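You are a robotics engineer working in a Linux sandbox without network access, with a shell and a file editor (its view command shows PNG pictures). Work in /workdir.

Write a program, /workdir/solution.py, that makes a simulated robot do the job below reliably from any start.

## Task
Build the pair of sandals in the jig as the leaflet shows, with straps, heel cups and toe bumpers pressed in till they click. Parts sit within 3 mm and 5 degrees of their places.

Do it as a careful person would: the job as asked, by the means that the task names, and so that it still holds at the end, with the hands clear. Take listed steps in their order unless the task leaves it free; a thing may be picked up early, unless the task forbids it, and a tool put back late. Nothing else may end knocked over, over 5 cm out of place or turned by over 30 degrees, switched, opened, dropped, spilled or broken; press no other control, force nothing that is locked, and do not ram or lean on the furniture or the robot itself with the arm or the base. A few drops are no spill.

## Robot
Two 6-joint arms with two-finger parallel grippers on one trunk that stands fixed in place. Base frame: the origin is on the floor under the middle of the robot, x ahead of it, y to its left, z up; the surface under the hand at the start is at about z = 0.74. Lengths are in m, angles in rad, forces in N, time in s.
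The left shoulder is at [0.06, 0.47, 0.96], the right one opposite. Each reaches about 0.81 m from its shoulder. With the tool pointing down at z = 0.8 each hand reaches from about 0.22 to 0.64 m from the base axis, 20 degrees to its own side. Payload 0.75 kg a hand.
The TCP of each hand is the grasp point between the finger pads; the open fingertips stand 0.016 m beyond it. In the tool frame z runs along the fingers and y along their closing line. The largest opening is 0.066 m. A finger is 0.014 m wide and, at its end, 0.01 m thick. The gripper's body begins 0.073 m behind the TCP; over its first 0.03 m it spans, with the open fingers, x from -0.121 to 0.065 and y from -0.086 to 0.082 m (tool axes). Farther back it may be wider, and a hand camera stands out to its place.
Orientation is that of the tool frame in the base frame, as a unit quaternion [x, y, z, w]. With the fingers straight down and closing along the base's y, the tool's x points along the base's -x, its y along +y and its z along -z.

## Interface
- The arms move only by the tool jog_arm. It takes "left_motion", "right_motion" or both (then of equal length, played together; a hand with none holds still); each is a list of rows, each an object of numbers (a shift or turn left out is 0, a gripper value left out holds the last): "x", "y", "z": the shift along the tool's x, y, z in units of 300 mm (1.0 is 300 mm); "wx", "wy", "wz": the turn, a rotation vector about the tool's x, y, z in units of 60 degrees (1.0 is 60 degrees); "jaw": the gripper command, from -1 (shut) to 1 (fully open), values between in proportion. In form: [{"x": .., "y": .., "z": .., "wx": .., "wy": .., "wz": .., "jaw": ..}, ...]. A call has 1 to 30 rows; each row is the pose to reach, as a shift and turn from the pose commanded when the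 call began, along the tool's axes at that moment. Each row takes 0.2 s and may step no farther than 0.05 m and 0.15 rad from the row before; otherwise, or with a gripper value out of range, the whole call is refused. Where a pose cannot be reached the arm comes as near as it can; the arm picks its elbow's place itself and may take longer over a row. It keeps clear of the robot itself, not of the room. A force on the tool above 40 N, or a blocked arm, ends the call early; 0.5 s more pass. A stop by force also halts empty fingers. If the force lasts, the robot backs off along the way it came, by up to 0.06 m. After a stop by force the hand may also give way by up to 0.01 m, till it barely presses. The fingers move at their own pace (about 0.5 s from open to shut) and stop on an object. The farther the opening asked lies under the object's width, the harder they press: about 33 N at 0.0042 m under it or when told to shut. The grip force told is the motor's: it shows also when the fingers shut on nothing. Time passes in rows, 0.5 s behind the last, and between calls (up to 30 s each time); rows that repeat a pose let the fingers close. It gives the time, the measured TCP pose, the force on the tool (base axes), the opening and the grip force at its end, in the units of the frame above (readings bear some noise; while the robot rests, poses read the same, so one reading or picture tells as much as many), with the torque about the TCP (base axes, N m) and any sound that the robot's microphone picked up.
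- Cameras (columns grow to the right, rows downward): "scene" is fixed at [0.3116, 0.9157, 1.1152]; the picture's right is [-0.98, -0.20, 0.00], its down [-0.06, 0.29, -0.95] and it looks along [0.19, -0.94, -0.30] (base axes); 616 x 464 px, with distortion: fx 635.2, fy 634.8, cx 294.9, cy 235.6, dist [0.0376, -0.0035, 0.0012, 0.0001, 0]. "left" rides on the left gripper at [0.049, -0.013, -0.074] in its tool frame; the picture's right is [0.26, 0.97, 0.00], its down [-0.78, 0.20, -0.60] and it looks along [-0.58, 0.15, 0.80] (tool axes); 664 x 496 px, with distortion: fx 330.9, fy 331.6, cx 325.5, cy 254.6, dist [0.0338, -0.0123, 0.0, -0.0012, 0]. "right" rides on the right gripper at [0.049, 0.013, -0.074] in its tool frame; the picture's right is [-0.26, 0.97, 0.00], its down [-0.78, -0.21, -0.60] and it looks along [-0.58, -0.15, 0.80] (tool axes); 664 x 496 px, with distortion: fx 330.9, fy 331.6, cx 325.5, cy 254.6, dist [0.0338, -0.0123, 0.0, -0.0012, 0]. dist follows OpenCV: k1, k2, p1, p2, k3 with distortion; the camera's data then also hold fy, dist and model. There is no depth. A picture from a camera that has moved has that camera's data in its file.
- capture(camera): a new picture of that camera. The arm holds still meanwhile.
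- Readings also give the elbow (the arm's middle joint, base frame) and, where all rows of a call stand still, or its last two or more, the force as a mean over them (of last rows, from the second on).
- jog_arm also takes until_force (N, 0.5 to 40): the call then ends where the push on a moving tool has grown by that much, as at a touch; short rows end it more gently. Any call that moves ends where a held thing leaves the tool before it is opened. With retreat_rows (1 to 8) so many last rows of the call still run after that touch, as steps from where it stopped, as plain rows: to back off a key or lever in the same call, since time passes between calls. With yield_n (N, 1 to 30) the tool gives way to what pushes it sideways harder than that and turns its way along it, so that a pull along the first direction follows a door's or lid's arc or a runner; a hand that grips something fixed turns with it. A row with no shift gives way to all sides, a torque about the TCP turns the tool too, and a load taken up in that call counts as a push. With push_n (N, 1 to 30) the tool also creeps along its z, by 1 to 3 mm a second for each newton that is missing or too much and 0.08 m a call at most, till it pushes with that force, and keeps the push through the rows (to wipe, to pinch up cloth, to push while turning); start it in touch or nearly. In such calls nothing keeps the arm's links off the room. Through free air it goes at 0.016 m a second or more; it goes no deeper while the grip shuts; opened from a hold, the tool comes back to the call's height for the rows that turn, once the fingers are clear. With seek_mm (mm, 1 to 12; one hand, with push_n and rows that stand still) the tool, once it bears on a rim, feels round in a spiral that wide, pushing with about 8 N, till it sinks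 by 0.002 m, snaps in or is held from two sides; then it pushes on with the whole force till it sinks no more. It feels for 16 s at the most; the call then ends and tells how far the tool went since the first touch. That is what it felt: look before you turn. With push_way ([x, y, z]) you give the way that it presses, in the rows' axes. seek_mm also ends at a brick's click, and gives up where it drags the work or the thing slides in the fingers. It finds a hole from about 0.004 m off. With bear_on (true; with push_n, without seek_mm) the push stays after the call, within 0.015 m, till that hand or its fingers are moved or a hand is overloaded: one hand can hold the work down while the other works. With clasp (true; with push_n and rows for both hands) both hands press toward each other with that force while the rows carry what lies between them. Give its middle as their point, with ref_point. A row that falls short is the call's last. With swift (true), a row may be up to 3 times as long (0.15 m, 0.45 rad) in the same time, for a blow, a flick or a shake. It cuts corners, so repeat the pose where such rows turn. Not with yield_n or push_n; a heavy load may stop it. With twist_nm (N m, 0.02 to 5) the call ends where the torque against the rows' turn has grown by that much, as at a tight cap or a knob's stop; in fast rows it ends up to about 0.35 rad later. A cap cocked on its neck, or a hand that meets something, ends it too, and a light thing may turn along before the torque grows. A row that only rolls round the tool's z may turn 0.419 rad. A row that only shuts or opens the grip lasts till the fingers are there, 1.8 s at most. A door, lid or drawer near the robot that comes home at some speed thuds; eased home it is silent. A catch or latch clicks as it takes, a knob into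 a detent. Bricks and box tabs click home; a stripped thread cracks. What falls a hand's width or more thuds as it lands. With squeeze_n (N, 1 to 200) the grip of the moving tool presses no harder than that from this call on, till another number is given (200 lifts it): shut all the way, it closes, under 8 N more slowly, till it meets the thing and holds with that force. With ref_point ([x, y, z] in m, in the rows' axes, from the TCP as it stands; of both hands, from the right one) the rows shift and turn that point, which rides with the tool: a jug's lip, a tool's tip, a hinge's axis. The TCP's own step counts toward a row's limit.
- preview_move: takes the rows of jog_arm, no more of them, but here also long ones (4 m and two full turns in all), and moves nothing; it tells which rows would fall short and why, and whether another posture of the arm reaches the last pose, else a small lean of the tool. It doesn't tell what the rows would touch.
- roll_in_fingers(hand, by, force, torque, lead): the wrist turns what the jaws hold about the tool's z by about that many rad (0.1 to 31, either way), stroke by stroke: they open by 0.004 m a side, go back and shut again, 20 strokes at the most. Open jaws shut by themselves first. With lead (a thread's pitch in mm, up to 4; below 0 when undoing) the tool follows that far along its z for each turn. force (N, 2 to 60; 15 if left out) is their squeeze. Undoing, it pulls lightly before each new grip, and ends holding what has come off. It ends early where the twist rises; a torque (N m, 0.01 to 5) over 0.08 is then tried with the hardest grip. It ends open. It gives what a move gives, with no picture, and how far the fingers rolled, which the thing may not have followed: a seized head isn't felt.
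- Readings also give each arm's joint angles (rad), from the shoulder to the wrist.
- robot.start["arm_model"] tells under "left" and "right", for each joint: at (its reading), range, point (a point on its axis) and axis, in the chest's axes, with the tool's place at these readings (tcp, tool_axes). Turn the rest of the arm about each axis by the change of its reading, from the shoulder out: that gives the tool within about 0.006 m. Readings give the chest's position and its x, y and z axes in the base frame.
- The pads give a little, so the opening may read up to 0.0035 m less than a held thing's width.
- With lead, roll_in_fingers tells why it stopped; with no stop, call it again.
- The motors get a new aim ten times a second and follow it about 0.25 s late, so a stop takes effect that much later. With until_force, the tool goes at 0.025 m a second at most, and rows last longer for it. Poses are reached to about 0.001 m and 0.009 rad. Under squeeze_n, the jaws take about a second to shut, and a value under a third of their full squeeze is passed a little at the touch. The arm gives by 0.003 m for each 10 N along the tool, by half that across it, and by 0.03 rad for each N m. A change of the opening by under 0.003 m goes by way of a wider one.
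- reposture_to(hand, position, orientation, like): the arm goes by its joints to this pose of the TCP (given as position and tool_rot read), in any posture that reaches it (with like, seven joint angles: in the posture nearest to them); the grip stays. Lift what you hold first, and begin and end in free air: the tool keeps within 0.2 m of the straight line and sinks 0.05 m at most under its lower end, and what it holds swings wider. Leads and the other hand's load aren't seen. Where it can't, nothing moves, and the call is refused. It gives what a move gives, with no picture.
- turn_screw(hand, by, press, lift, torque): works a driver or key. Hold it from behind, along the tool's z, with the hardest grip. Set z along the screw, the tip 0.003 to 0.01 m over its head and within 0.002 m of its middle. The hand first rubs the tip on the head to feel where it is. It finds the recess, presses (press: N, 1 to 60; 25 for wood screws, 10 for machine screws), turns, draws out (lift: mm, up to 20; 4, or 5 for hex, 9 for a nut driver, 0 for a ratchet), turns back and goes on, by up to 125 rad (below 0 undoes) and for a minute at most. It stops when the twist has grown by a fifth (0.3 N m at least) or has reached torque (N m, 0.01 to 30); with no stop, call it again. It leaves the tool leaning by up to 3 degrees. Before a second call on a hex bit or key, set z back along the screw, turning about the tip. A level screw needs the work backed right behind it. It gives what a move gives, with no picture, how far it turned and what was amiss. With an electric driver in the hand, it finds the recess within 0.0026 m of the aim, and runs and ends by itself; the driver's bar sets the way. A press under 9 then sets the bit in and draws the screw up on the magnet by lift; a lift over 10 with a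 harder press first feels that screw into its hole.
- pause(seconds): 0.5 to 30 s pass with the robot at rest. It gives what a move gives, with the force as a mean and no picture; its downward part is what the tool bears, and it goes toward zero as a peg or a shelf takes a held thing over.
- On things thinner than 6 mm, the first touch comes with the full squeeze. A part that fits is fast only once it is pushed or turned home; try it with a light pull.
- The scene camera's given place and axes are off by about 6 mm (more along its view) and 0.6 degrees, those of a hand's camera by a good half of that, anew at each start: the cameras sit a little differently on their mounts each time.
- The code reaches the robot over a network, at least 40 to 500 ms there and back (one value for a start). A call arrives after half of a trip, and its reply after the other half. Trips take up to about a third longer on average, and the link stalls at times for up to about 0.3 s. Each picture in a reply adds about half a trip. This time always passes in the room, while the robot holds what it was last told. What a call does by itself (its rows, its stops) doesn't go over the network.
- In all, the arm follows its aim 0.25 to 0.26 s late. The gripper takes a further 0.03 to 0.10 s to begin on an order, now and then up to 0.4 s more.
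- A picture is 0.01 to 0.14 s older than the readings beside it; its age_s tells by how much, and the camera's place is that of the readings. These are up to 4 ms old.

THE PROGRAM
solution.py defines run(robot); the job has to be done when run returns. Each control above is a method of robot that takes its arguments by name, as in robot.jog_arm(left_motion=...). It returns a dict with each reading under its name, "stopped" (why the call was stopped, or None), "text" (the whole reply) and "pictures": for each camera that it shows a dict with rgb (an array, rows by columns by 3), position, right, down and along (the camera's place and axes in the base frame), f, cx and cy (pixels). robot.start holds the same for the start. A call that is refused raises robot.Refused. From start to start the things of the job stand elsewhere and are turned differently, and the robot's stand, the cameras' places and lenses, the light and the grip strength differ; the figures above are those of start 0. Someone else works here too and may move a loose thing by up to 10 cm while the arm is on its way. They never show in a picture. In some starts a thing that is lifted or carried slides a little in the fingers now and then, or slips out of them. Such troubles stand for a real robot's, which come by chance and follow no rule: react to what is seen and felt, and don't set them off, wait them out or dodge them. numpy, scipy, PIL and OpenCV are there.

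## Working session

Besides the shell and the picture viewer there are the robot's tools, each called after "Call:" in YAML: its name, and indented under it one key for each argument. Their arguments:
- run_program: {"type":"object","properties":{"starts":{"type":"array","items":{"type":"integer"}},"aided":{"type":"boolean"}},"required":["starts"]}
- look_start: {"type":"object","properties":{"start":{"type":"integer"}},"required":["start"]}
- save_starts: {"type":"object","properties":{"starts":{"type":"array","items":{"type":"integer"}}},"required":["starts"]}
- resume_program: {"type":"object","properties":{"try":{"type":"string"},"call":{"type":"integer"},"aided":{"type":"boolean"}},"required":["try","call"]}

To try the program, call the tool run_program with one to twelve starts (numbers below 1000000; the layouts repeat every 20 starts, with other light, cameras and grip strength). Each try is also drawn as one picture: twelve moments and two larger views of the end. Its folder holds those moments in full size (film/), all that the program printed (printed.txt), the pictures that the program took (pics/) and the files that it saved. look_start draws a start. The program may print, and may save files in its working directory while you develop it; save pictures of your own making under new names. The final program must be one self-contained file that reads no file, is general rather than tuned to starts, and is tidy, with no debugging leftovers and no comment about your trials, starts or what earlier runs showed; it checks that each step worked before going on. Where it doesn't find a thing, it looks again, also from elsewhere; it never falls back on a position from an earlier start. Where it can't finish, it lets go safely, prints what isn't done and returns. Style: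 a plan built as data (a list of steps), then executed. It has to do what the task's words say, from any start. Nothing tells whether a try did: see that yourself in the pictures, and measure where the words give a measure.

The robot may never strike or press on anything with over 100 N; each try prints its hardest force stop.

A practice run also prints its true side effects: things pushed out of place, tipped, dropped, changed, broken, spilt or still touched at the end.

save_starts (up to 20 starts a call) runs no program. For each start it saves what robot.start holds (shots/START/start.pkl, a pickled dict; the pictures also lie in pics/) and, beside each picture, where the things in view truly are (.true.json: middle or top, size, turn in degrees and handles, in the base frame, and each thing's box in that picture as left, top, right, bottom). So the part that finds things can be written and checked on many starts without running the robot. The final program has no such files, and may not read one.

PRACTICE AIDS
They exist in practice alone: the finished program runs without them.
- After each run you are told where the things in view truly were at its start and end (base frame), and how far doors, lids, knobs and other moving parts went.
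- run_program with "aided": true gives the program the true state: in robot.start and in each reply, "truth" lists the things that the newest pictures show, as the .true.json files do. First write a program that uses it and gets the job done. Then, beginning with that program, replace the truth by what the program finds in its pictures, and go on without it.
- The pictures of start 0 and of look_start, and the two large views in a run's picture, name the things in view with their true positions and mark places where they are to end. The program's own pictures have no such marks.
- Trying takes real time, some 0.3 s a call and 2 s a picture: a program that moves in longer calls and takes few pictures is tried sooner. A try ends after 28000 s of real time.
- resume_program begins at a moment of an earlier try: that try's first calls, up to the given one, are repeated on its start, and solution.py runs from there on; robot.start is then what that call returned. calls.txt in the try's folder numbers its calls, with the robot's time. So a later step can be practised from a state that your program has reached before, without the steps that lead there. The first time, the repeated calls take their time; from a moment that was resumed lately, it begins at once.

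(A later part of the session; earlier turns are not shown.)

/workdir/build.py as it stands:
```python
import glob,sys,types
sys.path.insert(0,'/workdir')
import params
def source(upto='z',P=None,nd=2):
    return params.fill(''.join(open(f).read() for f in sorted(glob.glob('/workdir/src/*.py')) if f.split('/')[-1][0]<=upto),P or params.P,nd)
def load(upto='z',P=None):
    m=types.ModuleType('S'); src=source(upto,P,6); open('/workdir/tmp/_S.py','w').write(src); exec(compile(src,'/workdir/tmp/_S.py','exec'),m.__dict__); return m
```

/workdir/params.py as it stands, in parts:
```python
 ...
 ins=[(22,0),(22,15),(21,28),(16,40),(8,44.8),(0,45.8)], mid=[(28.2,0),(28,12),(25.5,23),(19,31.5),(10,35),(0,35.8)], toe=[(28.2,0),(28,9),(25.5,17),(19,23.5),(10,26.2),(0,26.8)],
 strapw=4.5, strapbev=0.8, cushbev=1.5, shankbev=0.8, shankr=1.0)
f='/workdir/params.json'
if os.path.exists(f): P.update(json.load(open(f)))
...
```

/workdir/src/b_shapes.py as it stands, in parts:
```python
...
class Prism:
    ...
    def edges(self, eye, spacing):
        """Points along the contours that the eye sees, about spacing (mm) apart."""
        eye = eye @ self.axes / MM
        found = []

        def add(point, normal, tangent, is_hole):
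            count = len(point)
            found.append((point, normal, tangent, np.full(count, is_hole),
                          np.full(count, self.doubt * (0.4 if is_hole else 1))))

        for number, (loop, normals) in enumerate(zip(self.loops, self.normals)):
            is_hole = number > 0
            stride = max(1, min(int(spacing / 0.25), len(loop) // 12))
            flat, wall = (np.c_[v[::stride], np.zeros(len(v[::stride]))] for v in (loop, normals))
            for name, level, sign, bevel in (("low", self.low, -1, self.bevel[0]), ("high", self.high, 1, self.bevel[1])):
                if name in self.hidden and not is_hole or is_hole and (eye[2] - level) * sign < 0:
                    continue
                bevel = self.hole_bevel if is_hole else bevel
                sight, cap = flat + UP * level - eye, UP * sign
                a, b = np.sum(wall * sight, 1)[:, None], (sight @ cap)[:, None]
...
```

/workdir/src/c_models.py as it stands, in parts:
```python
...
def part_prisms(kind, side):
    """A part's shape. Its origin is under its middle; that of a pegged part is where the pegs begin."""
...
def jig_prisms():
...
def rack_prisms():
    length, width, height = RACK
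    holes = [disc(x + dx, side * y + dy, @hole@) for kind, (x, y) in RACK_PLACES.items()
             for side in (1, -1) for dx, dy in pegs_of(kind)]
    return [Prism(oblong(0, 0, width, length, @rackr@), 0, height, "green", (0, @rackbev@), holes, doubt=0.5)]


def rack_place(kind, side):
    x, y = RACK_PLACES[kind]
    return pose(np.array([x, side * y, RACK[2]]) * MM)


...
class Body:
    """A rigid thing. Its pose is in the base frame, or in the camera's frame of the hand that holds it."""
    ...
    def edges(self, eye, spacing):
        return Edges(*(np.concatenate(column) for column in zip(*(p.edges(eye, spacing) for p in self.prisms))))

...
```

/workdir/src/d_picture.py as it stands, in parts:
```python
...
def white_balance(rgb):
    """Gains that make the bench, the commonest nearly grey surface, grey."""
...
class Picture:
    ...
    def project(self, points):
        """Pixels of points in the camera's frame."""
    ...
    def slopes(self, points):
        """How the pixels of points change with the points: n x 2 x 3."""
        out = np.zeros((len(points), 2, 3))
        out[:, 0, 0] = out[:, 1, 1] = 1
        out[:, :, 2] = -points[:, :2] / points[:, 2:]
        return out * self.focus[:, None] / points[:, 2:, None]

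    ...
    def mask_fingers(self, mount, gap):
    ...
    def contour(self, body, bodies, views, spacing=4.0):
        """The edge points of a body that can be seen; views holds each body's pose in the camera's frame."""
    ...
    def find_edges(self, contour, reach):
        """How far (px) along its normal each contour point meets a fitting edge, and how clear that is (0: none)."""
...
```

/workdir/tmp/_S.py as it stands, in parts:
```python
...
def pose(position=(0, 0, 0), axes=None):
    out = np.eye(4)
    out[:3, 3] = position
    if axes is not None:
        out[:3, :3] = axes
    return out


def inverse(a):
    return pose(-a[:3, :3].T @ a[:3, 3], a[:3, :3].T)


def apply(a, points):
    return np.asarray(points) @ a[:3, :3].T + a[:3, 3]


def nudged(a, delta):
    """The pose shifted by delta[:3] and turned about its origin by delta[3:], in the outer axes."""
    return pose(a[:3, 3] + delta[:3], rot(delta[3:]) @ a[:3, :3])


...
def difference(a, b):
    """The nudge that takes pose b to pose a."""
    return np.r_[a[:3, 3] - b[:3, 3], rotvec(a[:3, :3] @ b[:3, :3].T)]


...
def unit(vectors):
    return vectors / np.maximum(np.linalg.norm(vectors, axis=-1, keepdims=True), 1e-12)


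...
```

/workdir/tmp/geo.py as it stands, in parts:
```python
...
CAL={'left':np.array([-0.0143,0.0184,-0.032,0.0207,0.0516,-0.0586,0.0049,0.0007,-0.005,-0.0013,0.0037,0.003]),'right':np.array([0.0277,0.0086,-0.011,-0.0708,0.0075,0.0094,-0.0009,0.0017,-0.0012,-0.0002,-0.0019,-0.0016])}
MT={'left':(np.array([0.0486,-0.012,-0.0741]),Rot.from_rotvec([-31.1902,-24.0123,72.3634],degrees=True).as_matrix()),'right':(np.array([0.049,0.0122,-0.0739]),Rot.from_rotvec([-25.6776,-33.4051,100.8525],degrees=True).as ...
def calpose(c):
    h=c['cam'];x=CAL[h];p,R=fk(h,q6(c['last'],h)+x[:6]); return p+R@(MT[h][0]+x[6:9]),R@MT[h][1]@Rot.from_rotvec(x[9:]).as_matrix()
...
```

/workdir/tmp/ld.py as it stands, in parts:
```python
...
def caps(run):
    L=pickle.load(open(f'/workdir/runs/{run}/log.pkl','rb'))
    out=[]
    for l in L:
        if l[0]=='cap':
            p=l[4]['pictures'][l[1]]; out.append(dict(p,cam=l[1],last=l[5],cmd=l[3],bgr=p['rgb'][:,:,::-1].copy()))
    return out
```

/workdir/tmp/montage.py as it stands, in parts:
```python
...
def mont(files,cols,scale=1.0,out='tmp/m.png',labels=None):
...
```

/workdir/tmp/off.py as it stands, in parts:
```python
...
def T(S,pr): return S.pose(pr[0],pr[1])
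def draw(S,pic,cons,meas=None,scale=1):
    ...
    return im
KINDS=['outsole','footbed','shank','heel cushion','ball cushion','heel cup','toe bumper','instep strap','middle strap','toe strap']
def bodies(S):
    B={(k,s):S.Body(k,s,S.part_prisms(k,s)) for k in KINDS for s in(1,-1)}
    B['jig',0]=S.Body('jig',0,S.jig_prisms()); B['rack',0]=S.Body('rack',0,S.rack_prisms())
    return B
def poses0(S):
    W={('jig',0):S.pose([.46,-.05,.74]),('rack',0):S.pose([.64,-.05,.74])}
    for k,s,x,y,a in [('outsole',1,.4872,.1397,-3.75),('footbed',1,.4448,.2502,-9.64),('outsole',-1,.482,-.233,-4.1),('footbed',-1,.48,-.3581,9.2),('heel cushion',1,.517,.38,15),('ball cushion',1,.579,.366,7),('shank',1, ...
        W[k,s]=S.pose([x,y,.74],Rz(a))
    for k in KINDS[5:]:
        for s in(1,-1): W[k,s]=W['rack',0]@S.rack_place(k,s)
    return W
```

```bash
cd /workdir; export OMP_NUM_THREADS=1
python - <<'E'
s=open('src/b_shapes.py').read()
s=s.replace("""        found = []

        def add(point, normal, tangent, is_hole):
            count = len(point)
            found.append((point, normal, tangent, np.full(count, is_hole),
                          np.full(count, self.doubt * (0.4 if is_hole else 1))))

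""","""        found = []

        def add(point, normal, tangent, is_hole):
            count = len(point)
            found.append((point, normal, tangent, np.full(count, is_hole),
                          np.full(count, self.doubt * (0.4 if is_hole else 1))))

        add(*np.zeros((3, 0, 3)), False)
""")
open('src/b_shapes.py','w').write(s)
E
cat > tmp/t1.py <<'E'
from off import *
S=build.load('d'); C=caps('003_start0'); B=bodies(S); W=poses0(S)
Hh,SS,P=pickle.load(open('/workdir/tmp/ba1.pkl','rb'))
ims=[]
for i in [int(a) for a in sys.argv[1:]]:
    c=C[i]; t=time.time(); pic=S.Picture(c,S.white_balance(c['rgb']))
    h=c['cam']; mount=S.pose(MT[h][0]+CAL[h][6:9],MT[h][1]@S.rot(CAL[h][9:]))
    pic.mask_fingers(mount,c['last'][h+'_finger_gap'])
    cam=T(S,P[i] if i in P else calpose(c)); views={B[k]:S.inverse(cam)@W[k] for k in B}
    t1=time.time(); cons=[pic.contour(b,list(views),views) for b in views]; t2=time.time()
    meas=[pic.find_edges(k,6) for k in cons]; print(i,i in P,t1-t,t2-t1,time.time()-t2,sum(len(k.pixel) for k in cons))
    ims.append(draw(S,pic,cons,meas,1.5))
mont(ims,2,1,'/workdir/tmp/m1.png')
E
cd tmp; python t1.py 3 12 30 44
```

```text
3 True 0.8143570423126221 0.06440877914428711 0.6782426834106445 1265
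12 True 0.3156306743621826 0.050391197204589844 0.07265496253967285 838
30 False 0.18520593643188477 0.08924436569213867 0.09110903739929199 1562
44 True 0.18355822563171387 0.074676513671875 0.07918357849121094 1731
```

View /workdir/tmp/m1.png

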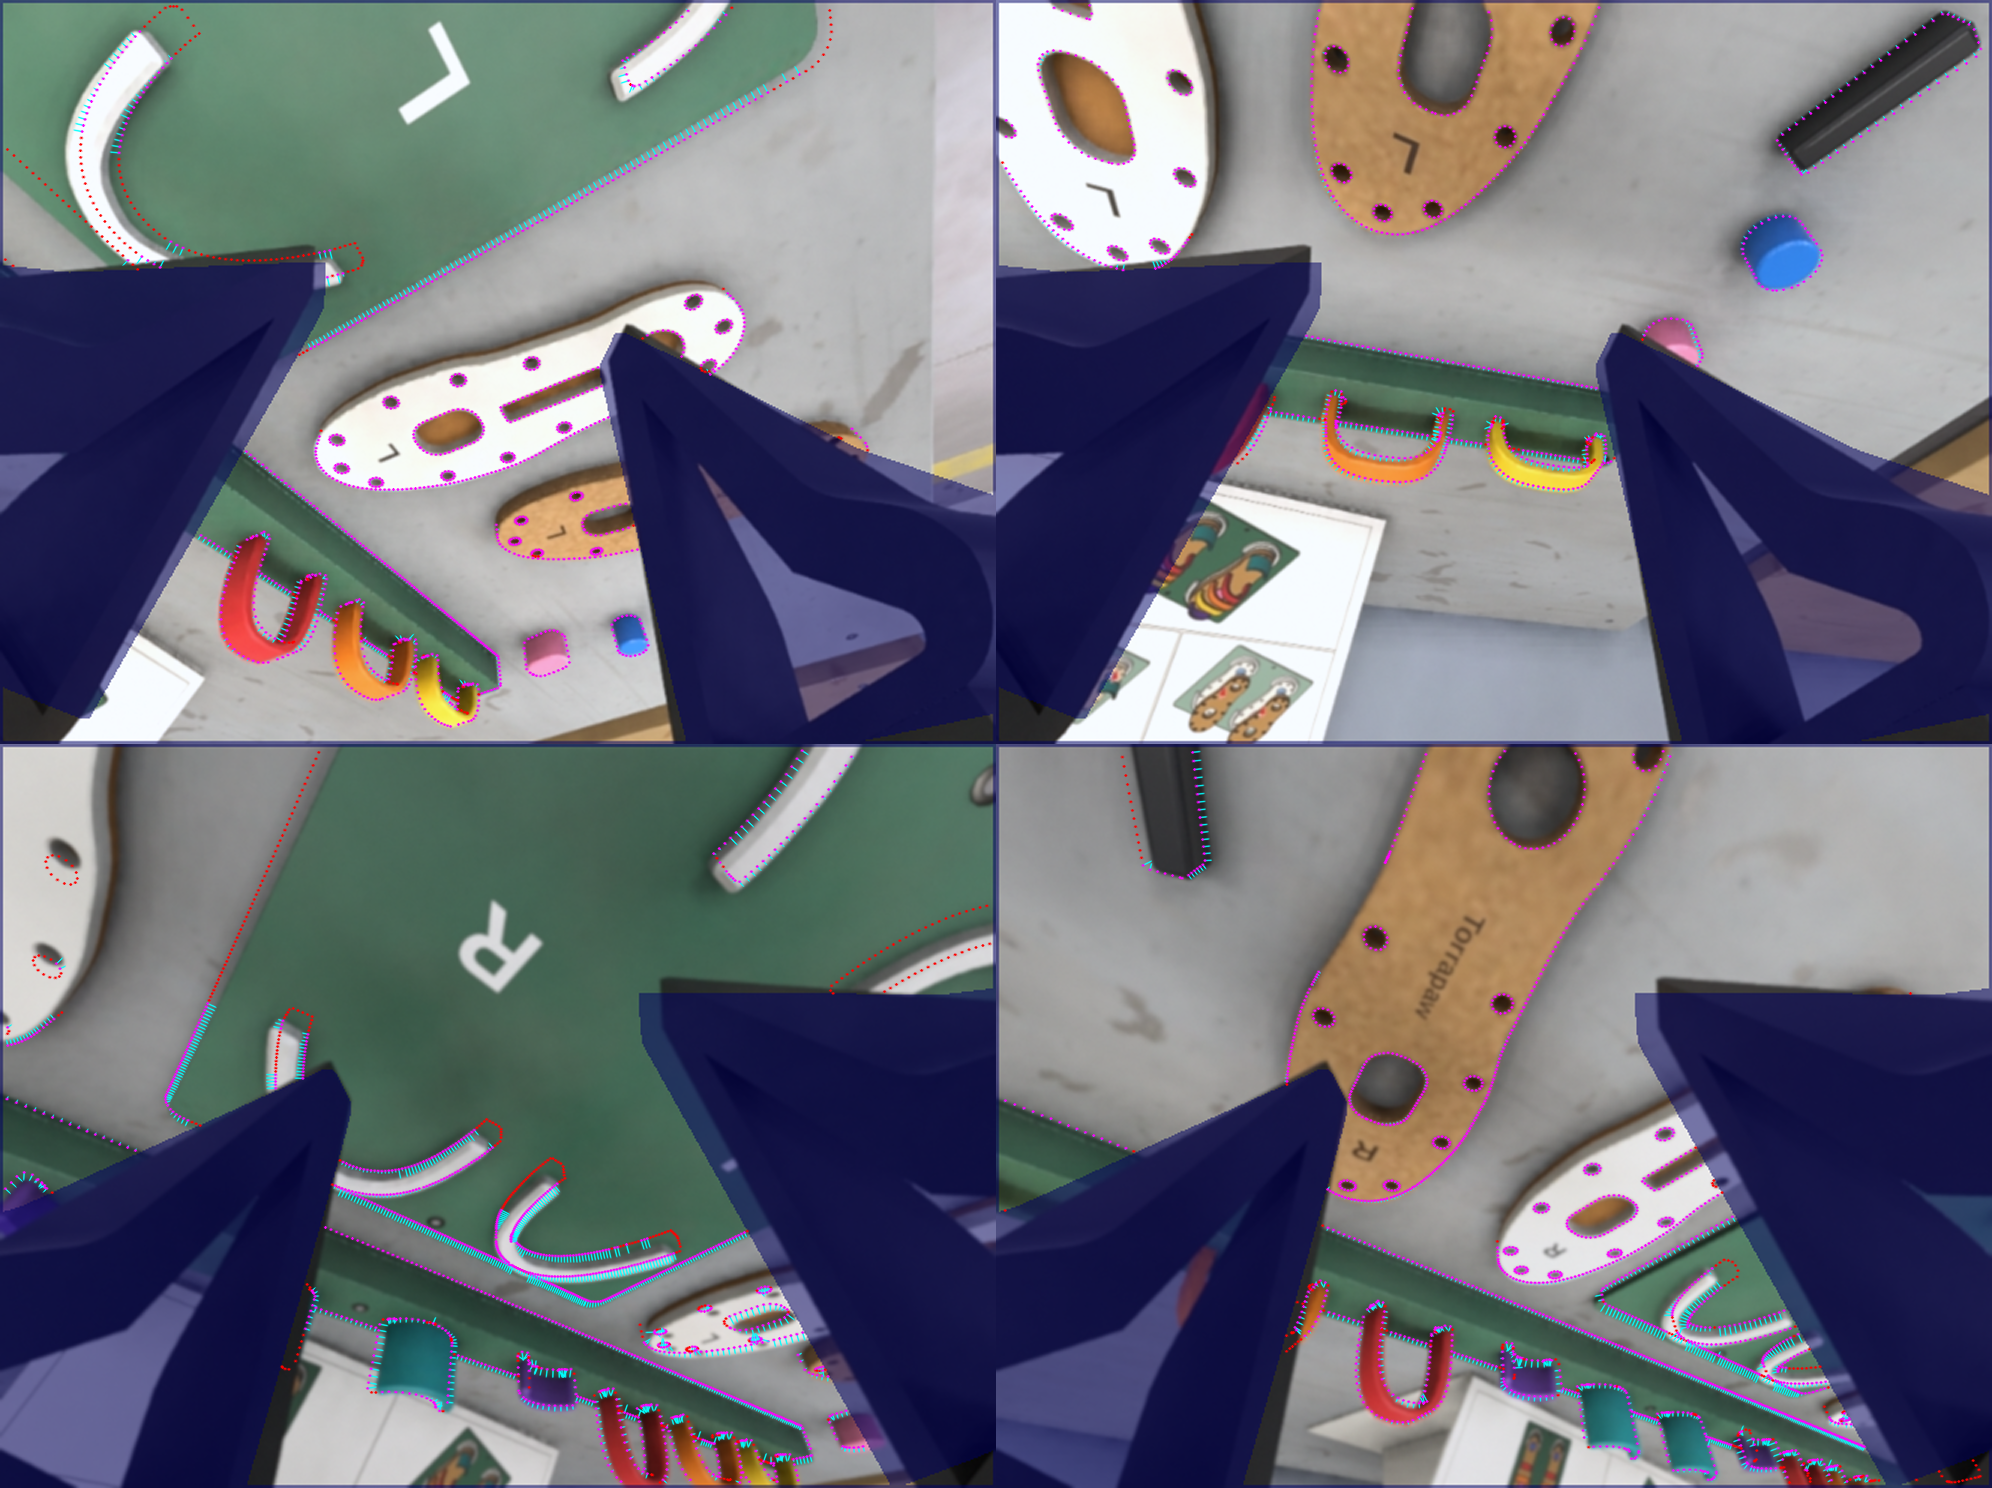

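```bash
cd /workdir; export OMP_NUM_THREADS=1
cat > tmp/t2.py <<'E'
from off import *
C=caps('004_start0')
idx=[int(a) for a in sys.argv[1:]]
mont([C[i]['bgr'] for i in idx],3,1,'/workdir/tmp/m1.png',idx)
E
cd tmp; python t2.py 14 17 19 25 27 33 35 40 42; python - <<'E'
import pickle
L=pickle.load(open('/workdir/runs/004_start0/log.pkl','rb'))
print([(i,l[2]) for i,l in enumerate([l for l in L if l[0]=='cap'])])
E
```

```text
[(0, 'gap'), (1, 'gap'), (2, 'gap'), (3, 'gap'), (4, 'gap'), (5, 'gap'), (6, 'gap'), (7, 'gap'), (8, 'gap'), (9, 'gap'), (10, 'hover'), (11, 'press'), (12, 'press'), (13, 'cup hover'), (14, 'cup at'), (15, 'cup grip'), (16, 'cup lifted'), (17, 'cup shown'), (18, 'cup side'), (19, 'cup back'), (20, 'cup in'), (21, 'bumper hover'), (22, 'bumper at'), (23, 'bumper grip'), (24, 'bumper lifted'), (25, 'bumper shown'), (26, 'bumper side'), (27, 'bumper back'), (28, 'bumper in'), (29, 'instep hover'), (30, 'instep at'), (31, 'instep grip'), (32, 'instep lifted'), (33, 'instep shown'), (34, 'instep side'), (35, 'instep back'), (36, 'instep in'), (37, 'toe hover'), (38, 'toe at'), (39, 'toe grip'), (40, 'toe lifted'), (41, 'toe shown'), (42, 'toe side'), (43, 'toe back'), (44, 'toe in')]
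```

View /workdir/tmp/m1.png

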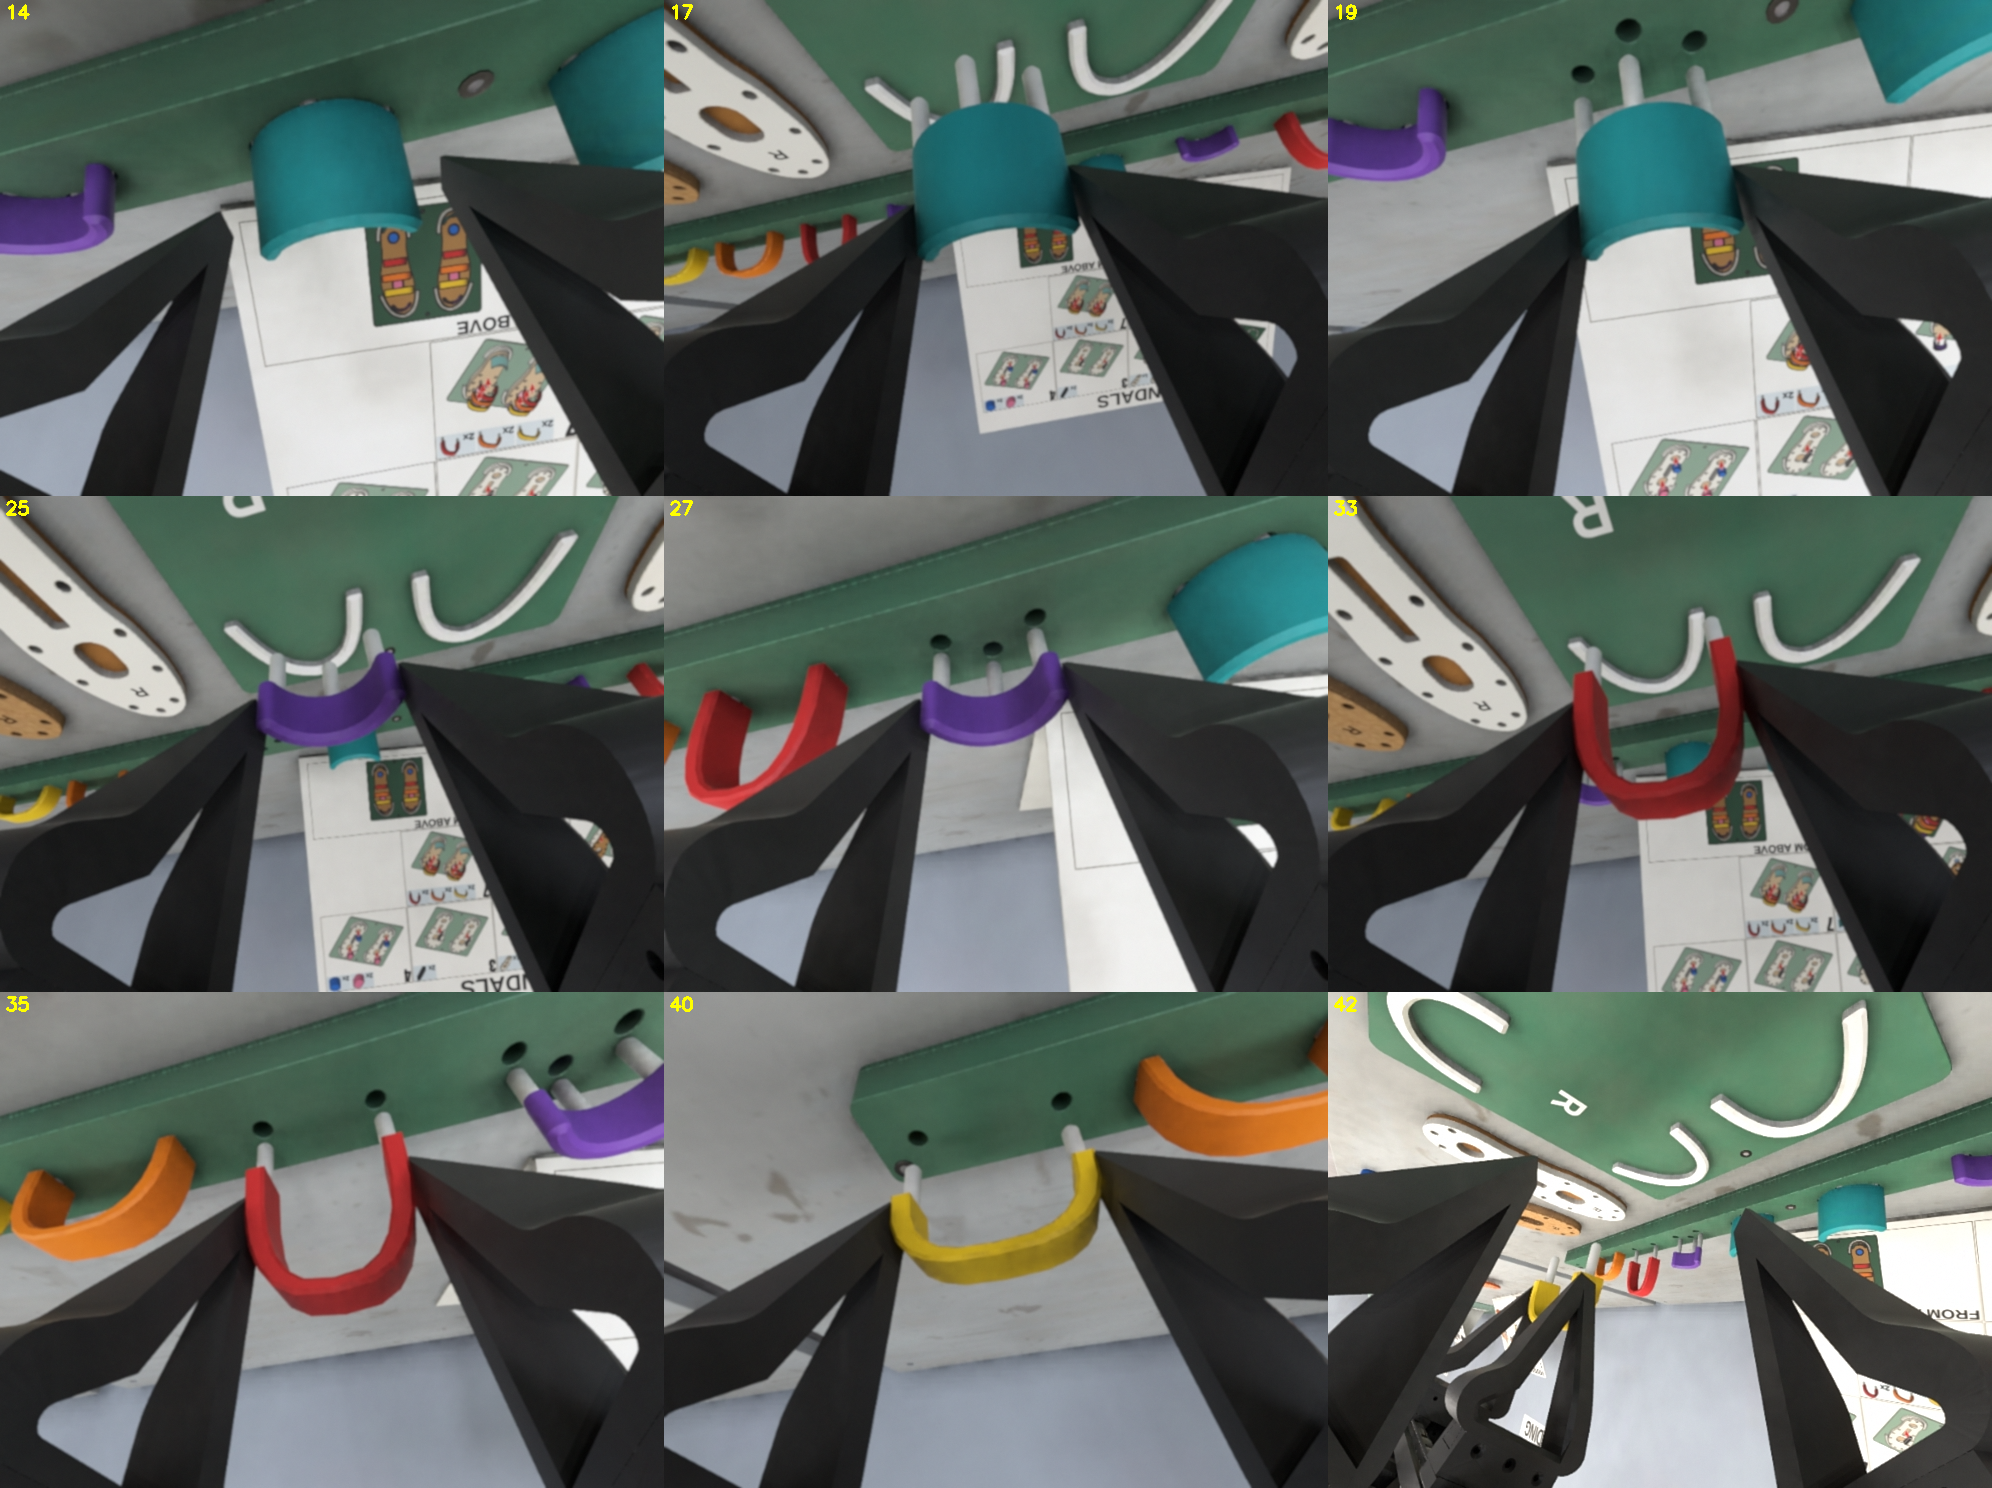

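```bash
cd /workdir; export OMP_NUM_THREADS=1
cat > tmp/fit.py <<'E'
from off import *
import json,copy,scipy.sparse as sp, scipy.sparse.linalg as spl
from scipy.spatial import cKDTree
import os
P=copy.deepcopy(params.P); P=json.loads(json.dumps(P))
S=build.load('d',P)
STATE='/workdir/tmp/fit.pkl'
C3=caps('003_start0'); C4=caps('004_start0')
Hh,SS,PB=pickle.load(open('/workdir/tmp/ba1.pkl','rb'))
V={}  # id -> dict
for i,c in enumerate(C3): V['a%d'%i]=dict(c=c,prior=T(S,calpose(c)),init=T(S,PB[i] if i in PB else calpose(c)),drop=[],held=None)
order={13:'heel cup',21:'toe bumper',29:'instep strap',37:'toe strap'}
for b,k in order.items():
    for j in (0,1,3,4,6):
        c=C4[b+j]; drop=[('toe bumper',-1)]*(b>21)+[('instep strap',-1)]*(b>29)
        V['b%d'%(b+j)]=dict(c=c,prior=T(S,calpose(c)),init=T(S,calpose(c)),drop=drop,held=(k,-1) if j>=3 else None,grip=T(S,calpose(C4[b+2])))
if os.path.exists(STATE): X=pickle.load(open(STATE,'rb'))
else:
    X={k:v['init'] for k,v in V.items()}; X.update(poses0(S))
    for k in KINDS[5:]:
        for s in(1,-1): X[k,s]=np.eye(4)
    for k,v in V.items():
        if v['held']: X['h',v['held']]=S.inverse(v['grip'])@poses0(S)[v['held']]
W0=poses0(S)
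def mount_of(h): return S.pose(MT[h][0]+CAL[h][6:9],MT[h][1]@S.rot(CAL[h][9:]))
def picture(v):
    c=v['c']; pic=S.Picture(c,S.white_balance(c['rgb'])); h=c['cam']
    m=pickle.load(open('/workdir/tmp/mounts.pkl','rb'))[h] if os.path.exists('/workdir/tmp/mounts.pkl') else mount_of(h)
    pic.mask_fingers(m,c['last'][h+'_finger_gap']); return pic
def world(Sx,k): return X['rack',0]@Sx.rack_place(*k)@X[k] if k[0] in KINDS[5:] else X[k]
def view(Sx,n,k): return X['h',k] if V[n]['held']==k else S.inverse(X[n])@world(Sx,k)
def measure(B,n,reach):
    v=V[n]; pic=picture(v); keys=[k for k in B if k not in v['drop']]
    views={B[k]:view(S,n,k) for k in keys}; out=[]; cons=[];ms=[]
    for k in keys:
        c=pic.contour(B[k],list(views),views,5)
        if len(c.pixel)<8: continue
        d,w=pic.find_edges(c,reach); ok=w>0.2; cons.append(c); ms.append((d,w))
        if ok.sum()<6: continue
        out.append(dict(n=n,k=k,pt=c.point[ok],t=(c.pixel+d[:,None]*c.across)[ok],a=c.across[ok],w=w[ok],sd=np.hypot(.5,c.doubt[ok]*.5),col=c.colour[ok],rim=c.rim[ok]))
    return out,pic,cons,ms
def lens(n):
    c=V[n]['c']; p=S.Picture.__new__(S.Picture); p.focus=np.array([c['f'],c['fy']]);p.centre=np.array([c['cx'],c['cy']]);p.distortion=np.array(c['dist'],float); return p
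def getp(P,path):
    for a in path: P=P[a]
    return P
def setp(P,path,v):
    for a in path[:-1]: P=P[a]
    P[path[-1]]=v
def plist(names):
    out=[]
    def walk(path,v):
        if isinstance(v,list):
            for i,a in enumerate(v): walk(path+(i,),a)
        else: out.append(path)
    for nme in names: walk((nme,),P[nme])
    fixed=[('cup',len(P['cup'])-1,1),('bum',len(P['bum'])-1,1),('ins',0,1),('mid',0,1),('toe',0,1)]+[(k,len(P[k])-1,0) for k in('ins','mid','toe')]
    return [p for p in out if p not in fixed]
AFF={'sole':['outsole','footbed'],'heel':['outsole','footbed'],'shank':['outsole'],'ball':['outsole','footbed'],'ballr':['outsole','footbed','ball cushion'],'hole':['outsole','footbed','rack'],'solebev':['outsole'],'bedbev':['footbed'],
 'nest':['jig'],'plate':['jig'],'plater':['jig'],'ribgap':['jig'],'ribw':['jig'],'ribh':['jig'],'ribbev':['jig'],'ribends':['jig'],'rack':['rack']+KINDS[5:],'rackr':['rack'],'rackbev':['rack'],'slots':['rack']+KINDS[5:],'cupx':['rack','heel cup'],'bumx':['rack','toe bumper'],
 'peg':KINDS[5:],'pegd':KINDS[5:],'pegbev':KINDS[5:],'cup':['heel cup'],'cupw':['heel cup'],'cuptop':['heel cup'],'cupbev':KINDS[5:7],'bum':['toe bumper'],'bumw':['toe bumper'],'bumtop':['toe bumper'],'ins':['instep strap'],'mid':['middle strap'],'toe':['toe strap'],'strapw':KINDS[7:],'strapbev':KINDS[7:],'cushbev':KINDS[3:5],'shankbev':['shank'],'shankr':['shank'],
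 'cuph':['outsole','footbed'],'bumh':['outsole','footbed'],'insh':['outsole','footbed'],'midh':['outsole','footbed'],'toeh':['outsole','footbed'],'rackhole':['rack'],'rackside':['rack']}
def mk(Sx,k): return Sx.Body(k[0],k[1],Sx.jig_prisms() if k[0]=='jig' else Sx.rack_prisms() if k[0]=='rack' else Sx.part_prisms(*k))
def dense_res(Sx,b,m):
    vw=view(Sx,m['n'],m['k']); e=b.edges(S.inverse(vw)[:3,3],0.5)
    if len(e.point)==0: return np.zeros(len(m['pt']))
    d,i=cKDTree(e.point).query(m['pt']); pt=e.point[i]; tg=e.tangent[i]
    pt=pt+tg*np.sum((m['pt']-pt)*tg,1)[:,None]
    r=np.sum((lens(m['n']).project(S.apply(vw,pt))-m['t'])*m['a'],1); r[d>0.0012]=np.nan
    return r
def step(names,reach,only=None,sig=1.0):
    global S
    S=build.load('d',P); B=bodies(S); M=[]
    for n in V:
        if only is None or n in only: M+=measure(B,n,reach)[0]
    idx={k:6*i for i,k in enumerate(X)}; pl=plist(names); n0=6*len(X); N=n0+len(pl)
    D=[{} for m in M]; base={}
    for j,path in enumerate(pl):
        P2=copy.deepcopy(P); h=0.3; setp(P2,path,getp(P,path)+h); S2=build.load('c',P2); made={}
        for i,m in enumerate(M):
            if m['k'][0] not in AFF[path[0]]: continue
            if i not in base: base[i]=dense_res(S,B[m['k']],m)
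            if m['k'] not in made: made[m['k']]=mk(S2,m['k'])
            D[i][j]=np.nan_to_num((dense_res(S2,made[m['k']],m)-base[i])/h)
    dp=np.zeros(len(pl))
    for it in range(5):
        H=np.zeros((N,N)); g=np.zeros(N); stats={}
        for i,m in enumerate(M):
            n,k=m['n'],m['k']; L=lens(n); vw=view(S,n,k); pc=S.apply(vw,m['pt'])
            r=np.sum((L.project(pc)-m['t'])*m['a'],1)+sum(d*dp[j] for j,d in D[i].items()); G=np.einsum('ni,nij->nj',m['a'],L.slopes(pc))
            cols=[];Js=[]
            def add(key,Gw,arm): cols.extend(range(idx[key],idx[key]+6)); Js.append(np.c_[Gw,np.cross(arm,Gw)])
            if V[n]['held']==k: add(('h',k),G,pc-vw[:3,3])
            else:
                Gw=G@X[n][:3,:3].T; pw=S.apply(X[n],pc); add(n,-Gw,pw-X[n][:3,3]); add(k,Gw,pw-world(S,k)[:3,3])
                if k[0] in KINDS[5:]: add(('rack',0),Gw,pw-X['rack',0][:3,3])
            for j,d in D[i].items(): cols.append(n0+j); Js.append(d[:,None])
            J=np.hstack(Js); sd=m['sd']; w=m['w']/sd**2/(1+(r/(sd*max(1.5,reach/3)))**2)
            H[np.ix_(cols,cols)]+=J.T@(J*w[:,None]); g[cols]+=J.T@(w*r)
            stats.setdefault(k[0],[]).append(r/L.focus[0]*pc[:,2]*1e3)
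        for key,o in idx.items():
            if key in V: r=S.difference(X[key],V[key]['prior']); sd=[.004]*3+[.015]*3
            elif key[0]=='h': r=np.zeros(6); sd=[.01]*3+[.2]*3
            elif key[0] in KINDS[5:]: r=S.difference(X[key],np.eye(4)); sd=[5e-5,5e-5,1e-5,.002,.002,.002]
            elif key[0] in('jig','rack'): r=S.difference(X[key],W0[key]); sd=[3e-5,3e-5,1e-6,1e-5,1e-5,1e-5] if key[0]=='rack' else [3e-3,3e-3,1e-6,1e-5,1e-5,1e-5]
            else: r=S.difference(X[key],W0[key]); sd=[2e-4,2e-4,1e-6,1e-5,1e-5,.03]
            w=1/np.array(sd)**2; H[range(o,o+6),range(o,o+6)]+=w; g[o:o+6]+=w*r
        H[range(n0,N),range(n0,N)]+=30/sig**2; g[n0:]+=30*dp/sig**2
        d=-np.linalg.solve(H,g)
        for key,o in idx.items(): X[key]=S.nudged(X[key],d[o:o+6])
        dp+=d[n0:]
    for j,path in enumerate(pl): setp(P,path,getp(P,path)+float(np.clip(dp[j],-2,2)))
    for k in ('solebev','bedbev','ribbev','rackbev','pegbev','cupbev','strapbev','cushbev','shankbev','shankr','rackr'): P[k]=max(P[k],0.01)
    print('reach',reach,{k:round(float(np.median(abs(np.concatenate(v)))),2) for k,v in stats.items()},flush=True)
    for nme in names: print('  ',nme,params.fmt(P[nme]))
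def save():
    pickle.dump(X,open(STATE,'wb')); json.dump({k:v for k,v in P.items()},open('/workdir/params.json','w'))
def show(ids,scale=1.5,cols=2,reach=4):
    global S
    S=build.load('d',P); B=bodies(S); ims=[]
    for n in ids:
        _,pic,cons,ms=measure(B,n,reach); ims.append(draw(S,pic,cons,ms,scale))
    mont(ims,cols,1,'/workdir/tmp/m1.png',ids)
E
cat > tmp/fing.py <<'E'
from off import *
C=caps('004_start0')
ims=[]
for i in (0,4,8,1,5,9):
    ims.append(C[i]['bgr'])
mont([cv2.convertScaleAbs(i,alpha=1.6) for i in ims],3,1,'/workdir/tmp/m2.png')
E
cd tmp; python fing.py; time python -c "
from fit import *
step([],14); step([],10); save()
"
```

```text
reach 14 {'outsole': 0.28, 'footbed': 0.23, 'heel cup': 0.47, 'toe bumper': 0.63, 'instep strap': 0.66, 'jig': 1.1, 'rack': 0.36, 'middle strap': 0.37, 'toe strap': 0.32, 'heel cushion': 0.2, 'ball cushion': 0.32, 'shank': 0.25}
reach 10 {'outsole': 0.25, 'footbed': 0.22, 'heel cup': 0.45, 'toe bumper': 0.56, 'instep strap': 0.63, 'jig': 1.03, 'rack': 0.35, 'middle strap': 0.35, 'toe strap': 0.3, 'heel cushion': 0.16, 'ball cushion': 0.28, 'shank': 0.25}
real	0m34.455s
user	0m26.657s
sys	0m7.276s
```

View /workdir/tmp/m2.png

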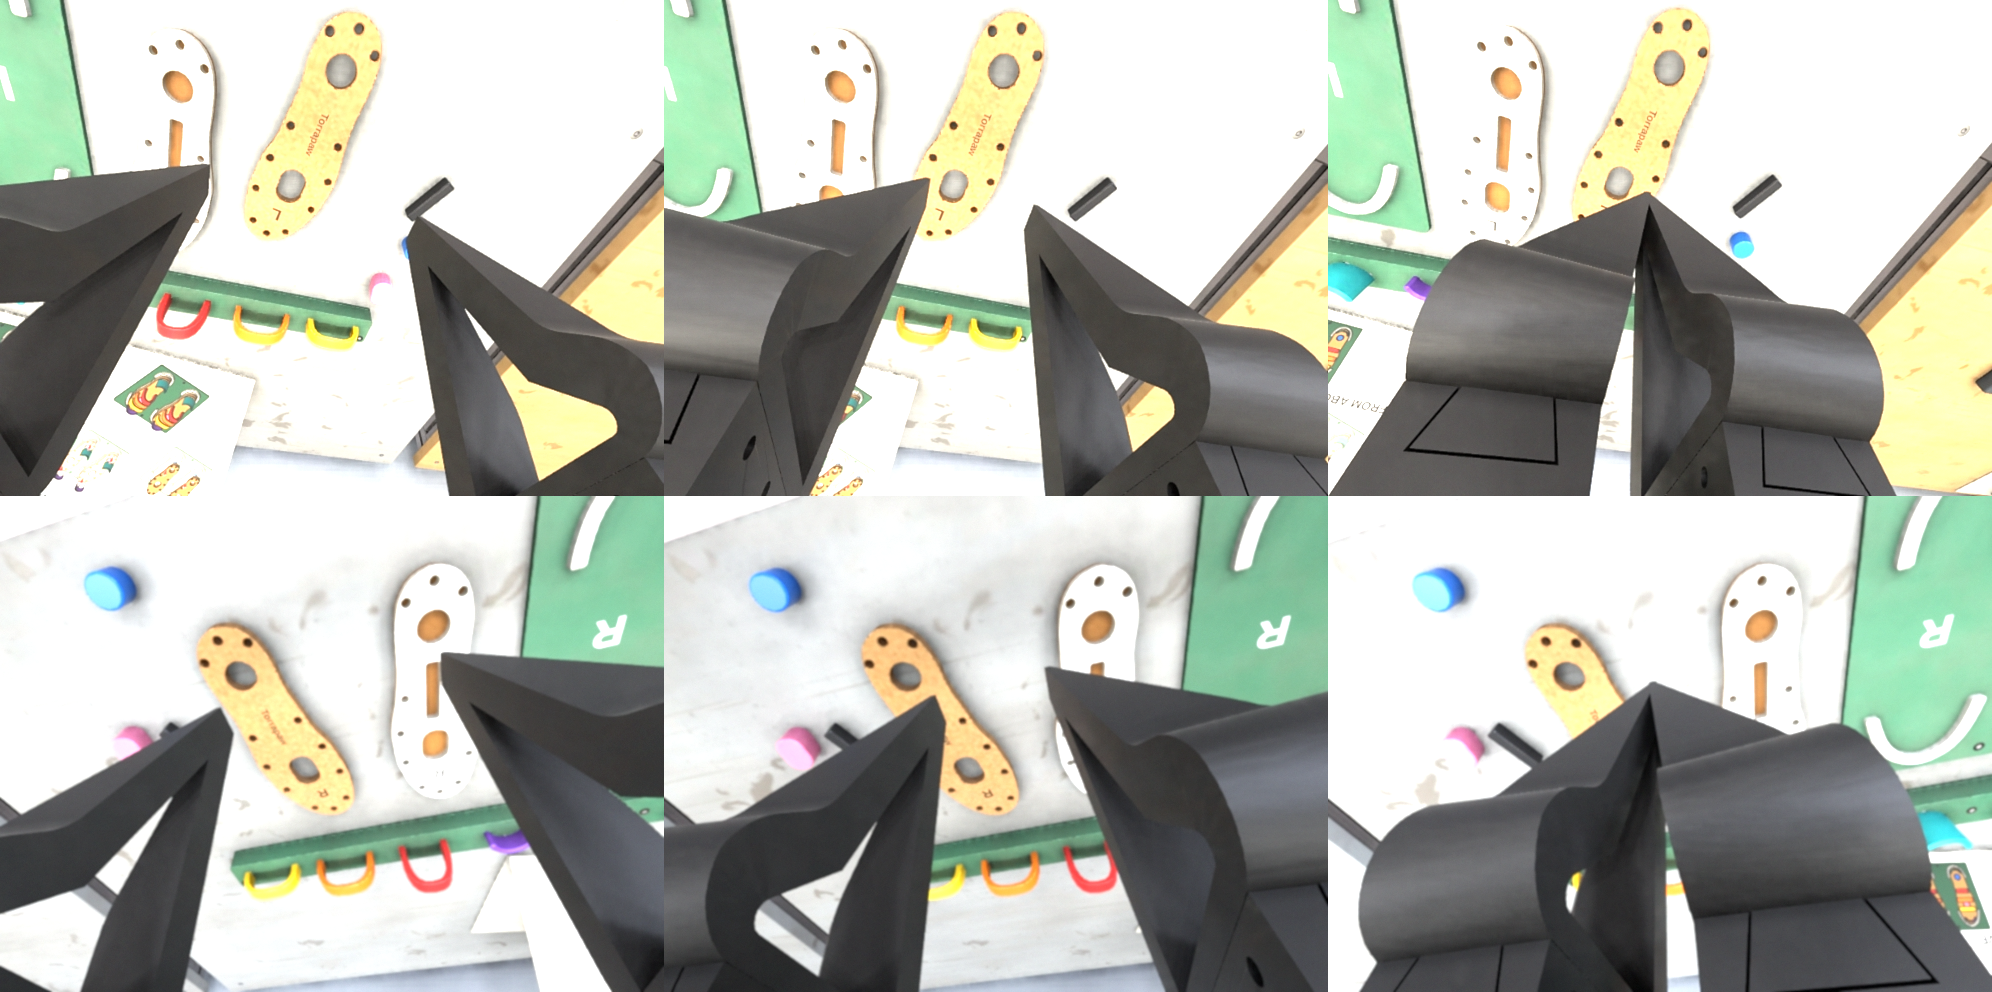

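```bash
cd /workdir; export OMP_NUM_THREADS=1
cat > tmp/fing.py <<'E'
from off import *
S=build.load('d')
C4=caps('004_start0')
obs=[]  # (mount key, hand, gap, picture)
for s in range(20):
    st=pickle.load(open(f'/workdir/shots/{s}/start.pkl','rb'))
    for h in('left','right'): obs.append(((s,h),h,st[h+'_finger_gap'],st['pictures'][h]))
for i in range(8): c=C4[i]; obs.append(((0,c['cam']),c['cam'],c['last'][c['cam']+'_finger_gap'],c))
NOM={'left':S.pose([.049,-.0125,-.074],MT['left'][1]),'right':S.pose([.049,.0125,-.074],MT['right'][1])}
pics=[S.Picture(o[3],S.white_balance(o[3]['rgb'])) for o in obs]
keys=sorted(set(o[0] for o in obs))
F0=np.array([(4.3,0,16),(-4.5,0,16),(19.5,26,-37),(-21,6,-55)],float)
def pts(F,gap):
    out=[];tg=[]
    for side in(1,-1):
        c=(F*1e-3+[0,gap/2,0])*[1,side,1]
        for a,b,lo,hi,n in((0,2,.03,.5,14),(0,1,.25,.75,5),(1,3,.04,.6,14)):
            t=np.linspace(lo,hi,n)[:,None]; out.append(c[a]+t*(c[b]-c[a])); tg.append(np.tile(c[b]-c[a],(n,1))*side*(1 if b==2 else -1))
    return np.vstack(out),np.vstack(tg)
def unpack(x): return F0+x[:12].reshape(4,3),{k:S.nudged(NOM[k[1]],x[12+6*i:18+6*i]*[1e-3,1e-3,1e-3,.0175,.0175,.0175]) for i,k in enumerate(keys)}
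x=np.zeros(12+6*len(keys))
for reach in(22,12,5,3):
    F,M=unpack(x); meas=[]
    for o,pic in zip(obs,pics):
        p,t=pts(F,o[2]); iv=S.inverse(M[o[0]]); pc=S.apply(iv,p); px=pic.project(pc); al=S.unit(pic.project(S.apply(iv,p+t*.01))-px); ac=al[:,::-1]*[1,-1]
        con=S.Contour(p,px,ac,np.full(len(p),'black',object),np.zeros(len(p),bool),np.ones(len(p)))
        d,w=pic.find_edges(con,reach); meas.append((px+d[:,None]*ac,ac,w,con,d))
    def f(x):
        F,M=unpack(x); r=[]
        for o,pic,m in zip(obs,pics,meas): r.append(np.sum((pic.project(S.apply(S.inverse(M[o[0]]),pts(F,o[2])[0]))-m[0])*m[1],1)*np.sqrt(m[2]))
        r.append((x[12:].reshape(-1,6)/[2,2,2,.2,.2,.2]).ravel()*.5); r.append(x[:12]*[.01,.01,.01,.01,.01,.01,.01,.01,10,.01,.01,10])
        return np.concatenate(r)
    for it in range(4):
        r=f(x); J=np.array([(f(x+np.eye(len(x))[i]*1e-3)-r)/1e-3 for i in range(len(x))]).T
        w=1/(1+(r/max(1,reach/5))**2); w[-len(x):]=1
        x-=np.linalg.solve(J.T@(J*w[:,None]),J.T@(w*r))
    print(reach,np.median(abs(r[r!=0])),np.mean([m[2].mean() for m in meas])); print(unpack(x)[0])
print(x[12:].reshape(-1,6).std(0),x[12:].reshape(-1,6)[:6])
F,M=unpack(x); pickle.dump({h:M[0,h] for h in NOM},open('/workdir/tmp/mounts.pkl','wb'))
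mont([draw(S,pics[i],[meas[i][3]],[(meas[i][4],meas[i][2])],1) for i in(0,1,7,12,44,47)],3,1,'/workdir/tmp/m2.png')
E
cd tmp; time python fing.py
```

```text
22 0.3456660032420711 0.9357773595144963
[[  8.6752   0.0416  18.478 ]
 [ -1.7062   0.1809  14.7758]
 [ 18.2976  30.0591 -37.0595]
 [-26.8457   7.4004 -54.9869]]
12 0.1646552981048772 0.981140212274175
[[  8.7725   0.5017  16.7797]
 [ -0.7755  -0.0573  15.9479]
 [ 19.2615  24.9785 -37.0011]
 [-26.341    7.0054 -55.0005]]
5 0.12486423437943452 0.9592670688646914
[[  8.9106   0.4706  16.4468]
 [ -0.99     0.0162  15.2507]
 [ 19.1831  25.2219 -36.9997]
 [-26.0495   6.8802 -54.9999]]
3 0.11703530932522703 0.9466518105978752
[[  8.909    0.4724  16.4842]
 [ -1.0063   0.0222  15.2707]
 [ 19.1981  25.1909 -37.    ]
 [-26.0978   6.9019 -55.0001]]
[2.347  2.1499 3.4892 0.165  0.141  0.2465] [[ 4.6792  1.7818 -5.0577 -0.3584  0.0251 -0.3071]
 [-0.2329 -1.1939 -0.6584  0.0368  0.2076  0.042 ]
 [-1.2672 -1.8882 -3.9116  0.2189 -0.1223 -0.3725]
 [ 1.4631 -3.3967  2.3816  0.0888 -0.0024 -0.0248]
 [-2.1105 -2.0628 -3.821   0.1957 -0.0823 -0.236 ]
 [-0.5041  2.2167  1.9565  0.1463  0.1141 -0.0925]]
real	1m45.208s
user	1m9.933s
sys	0m33.487s
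```

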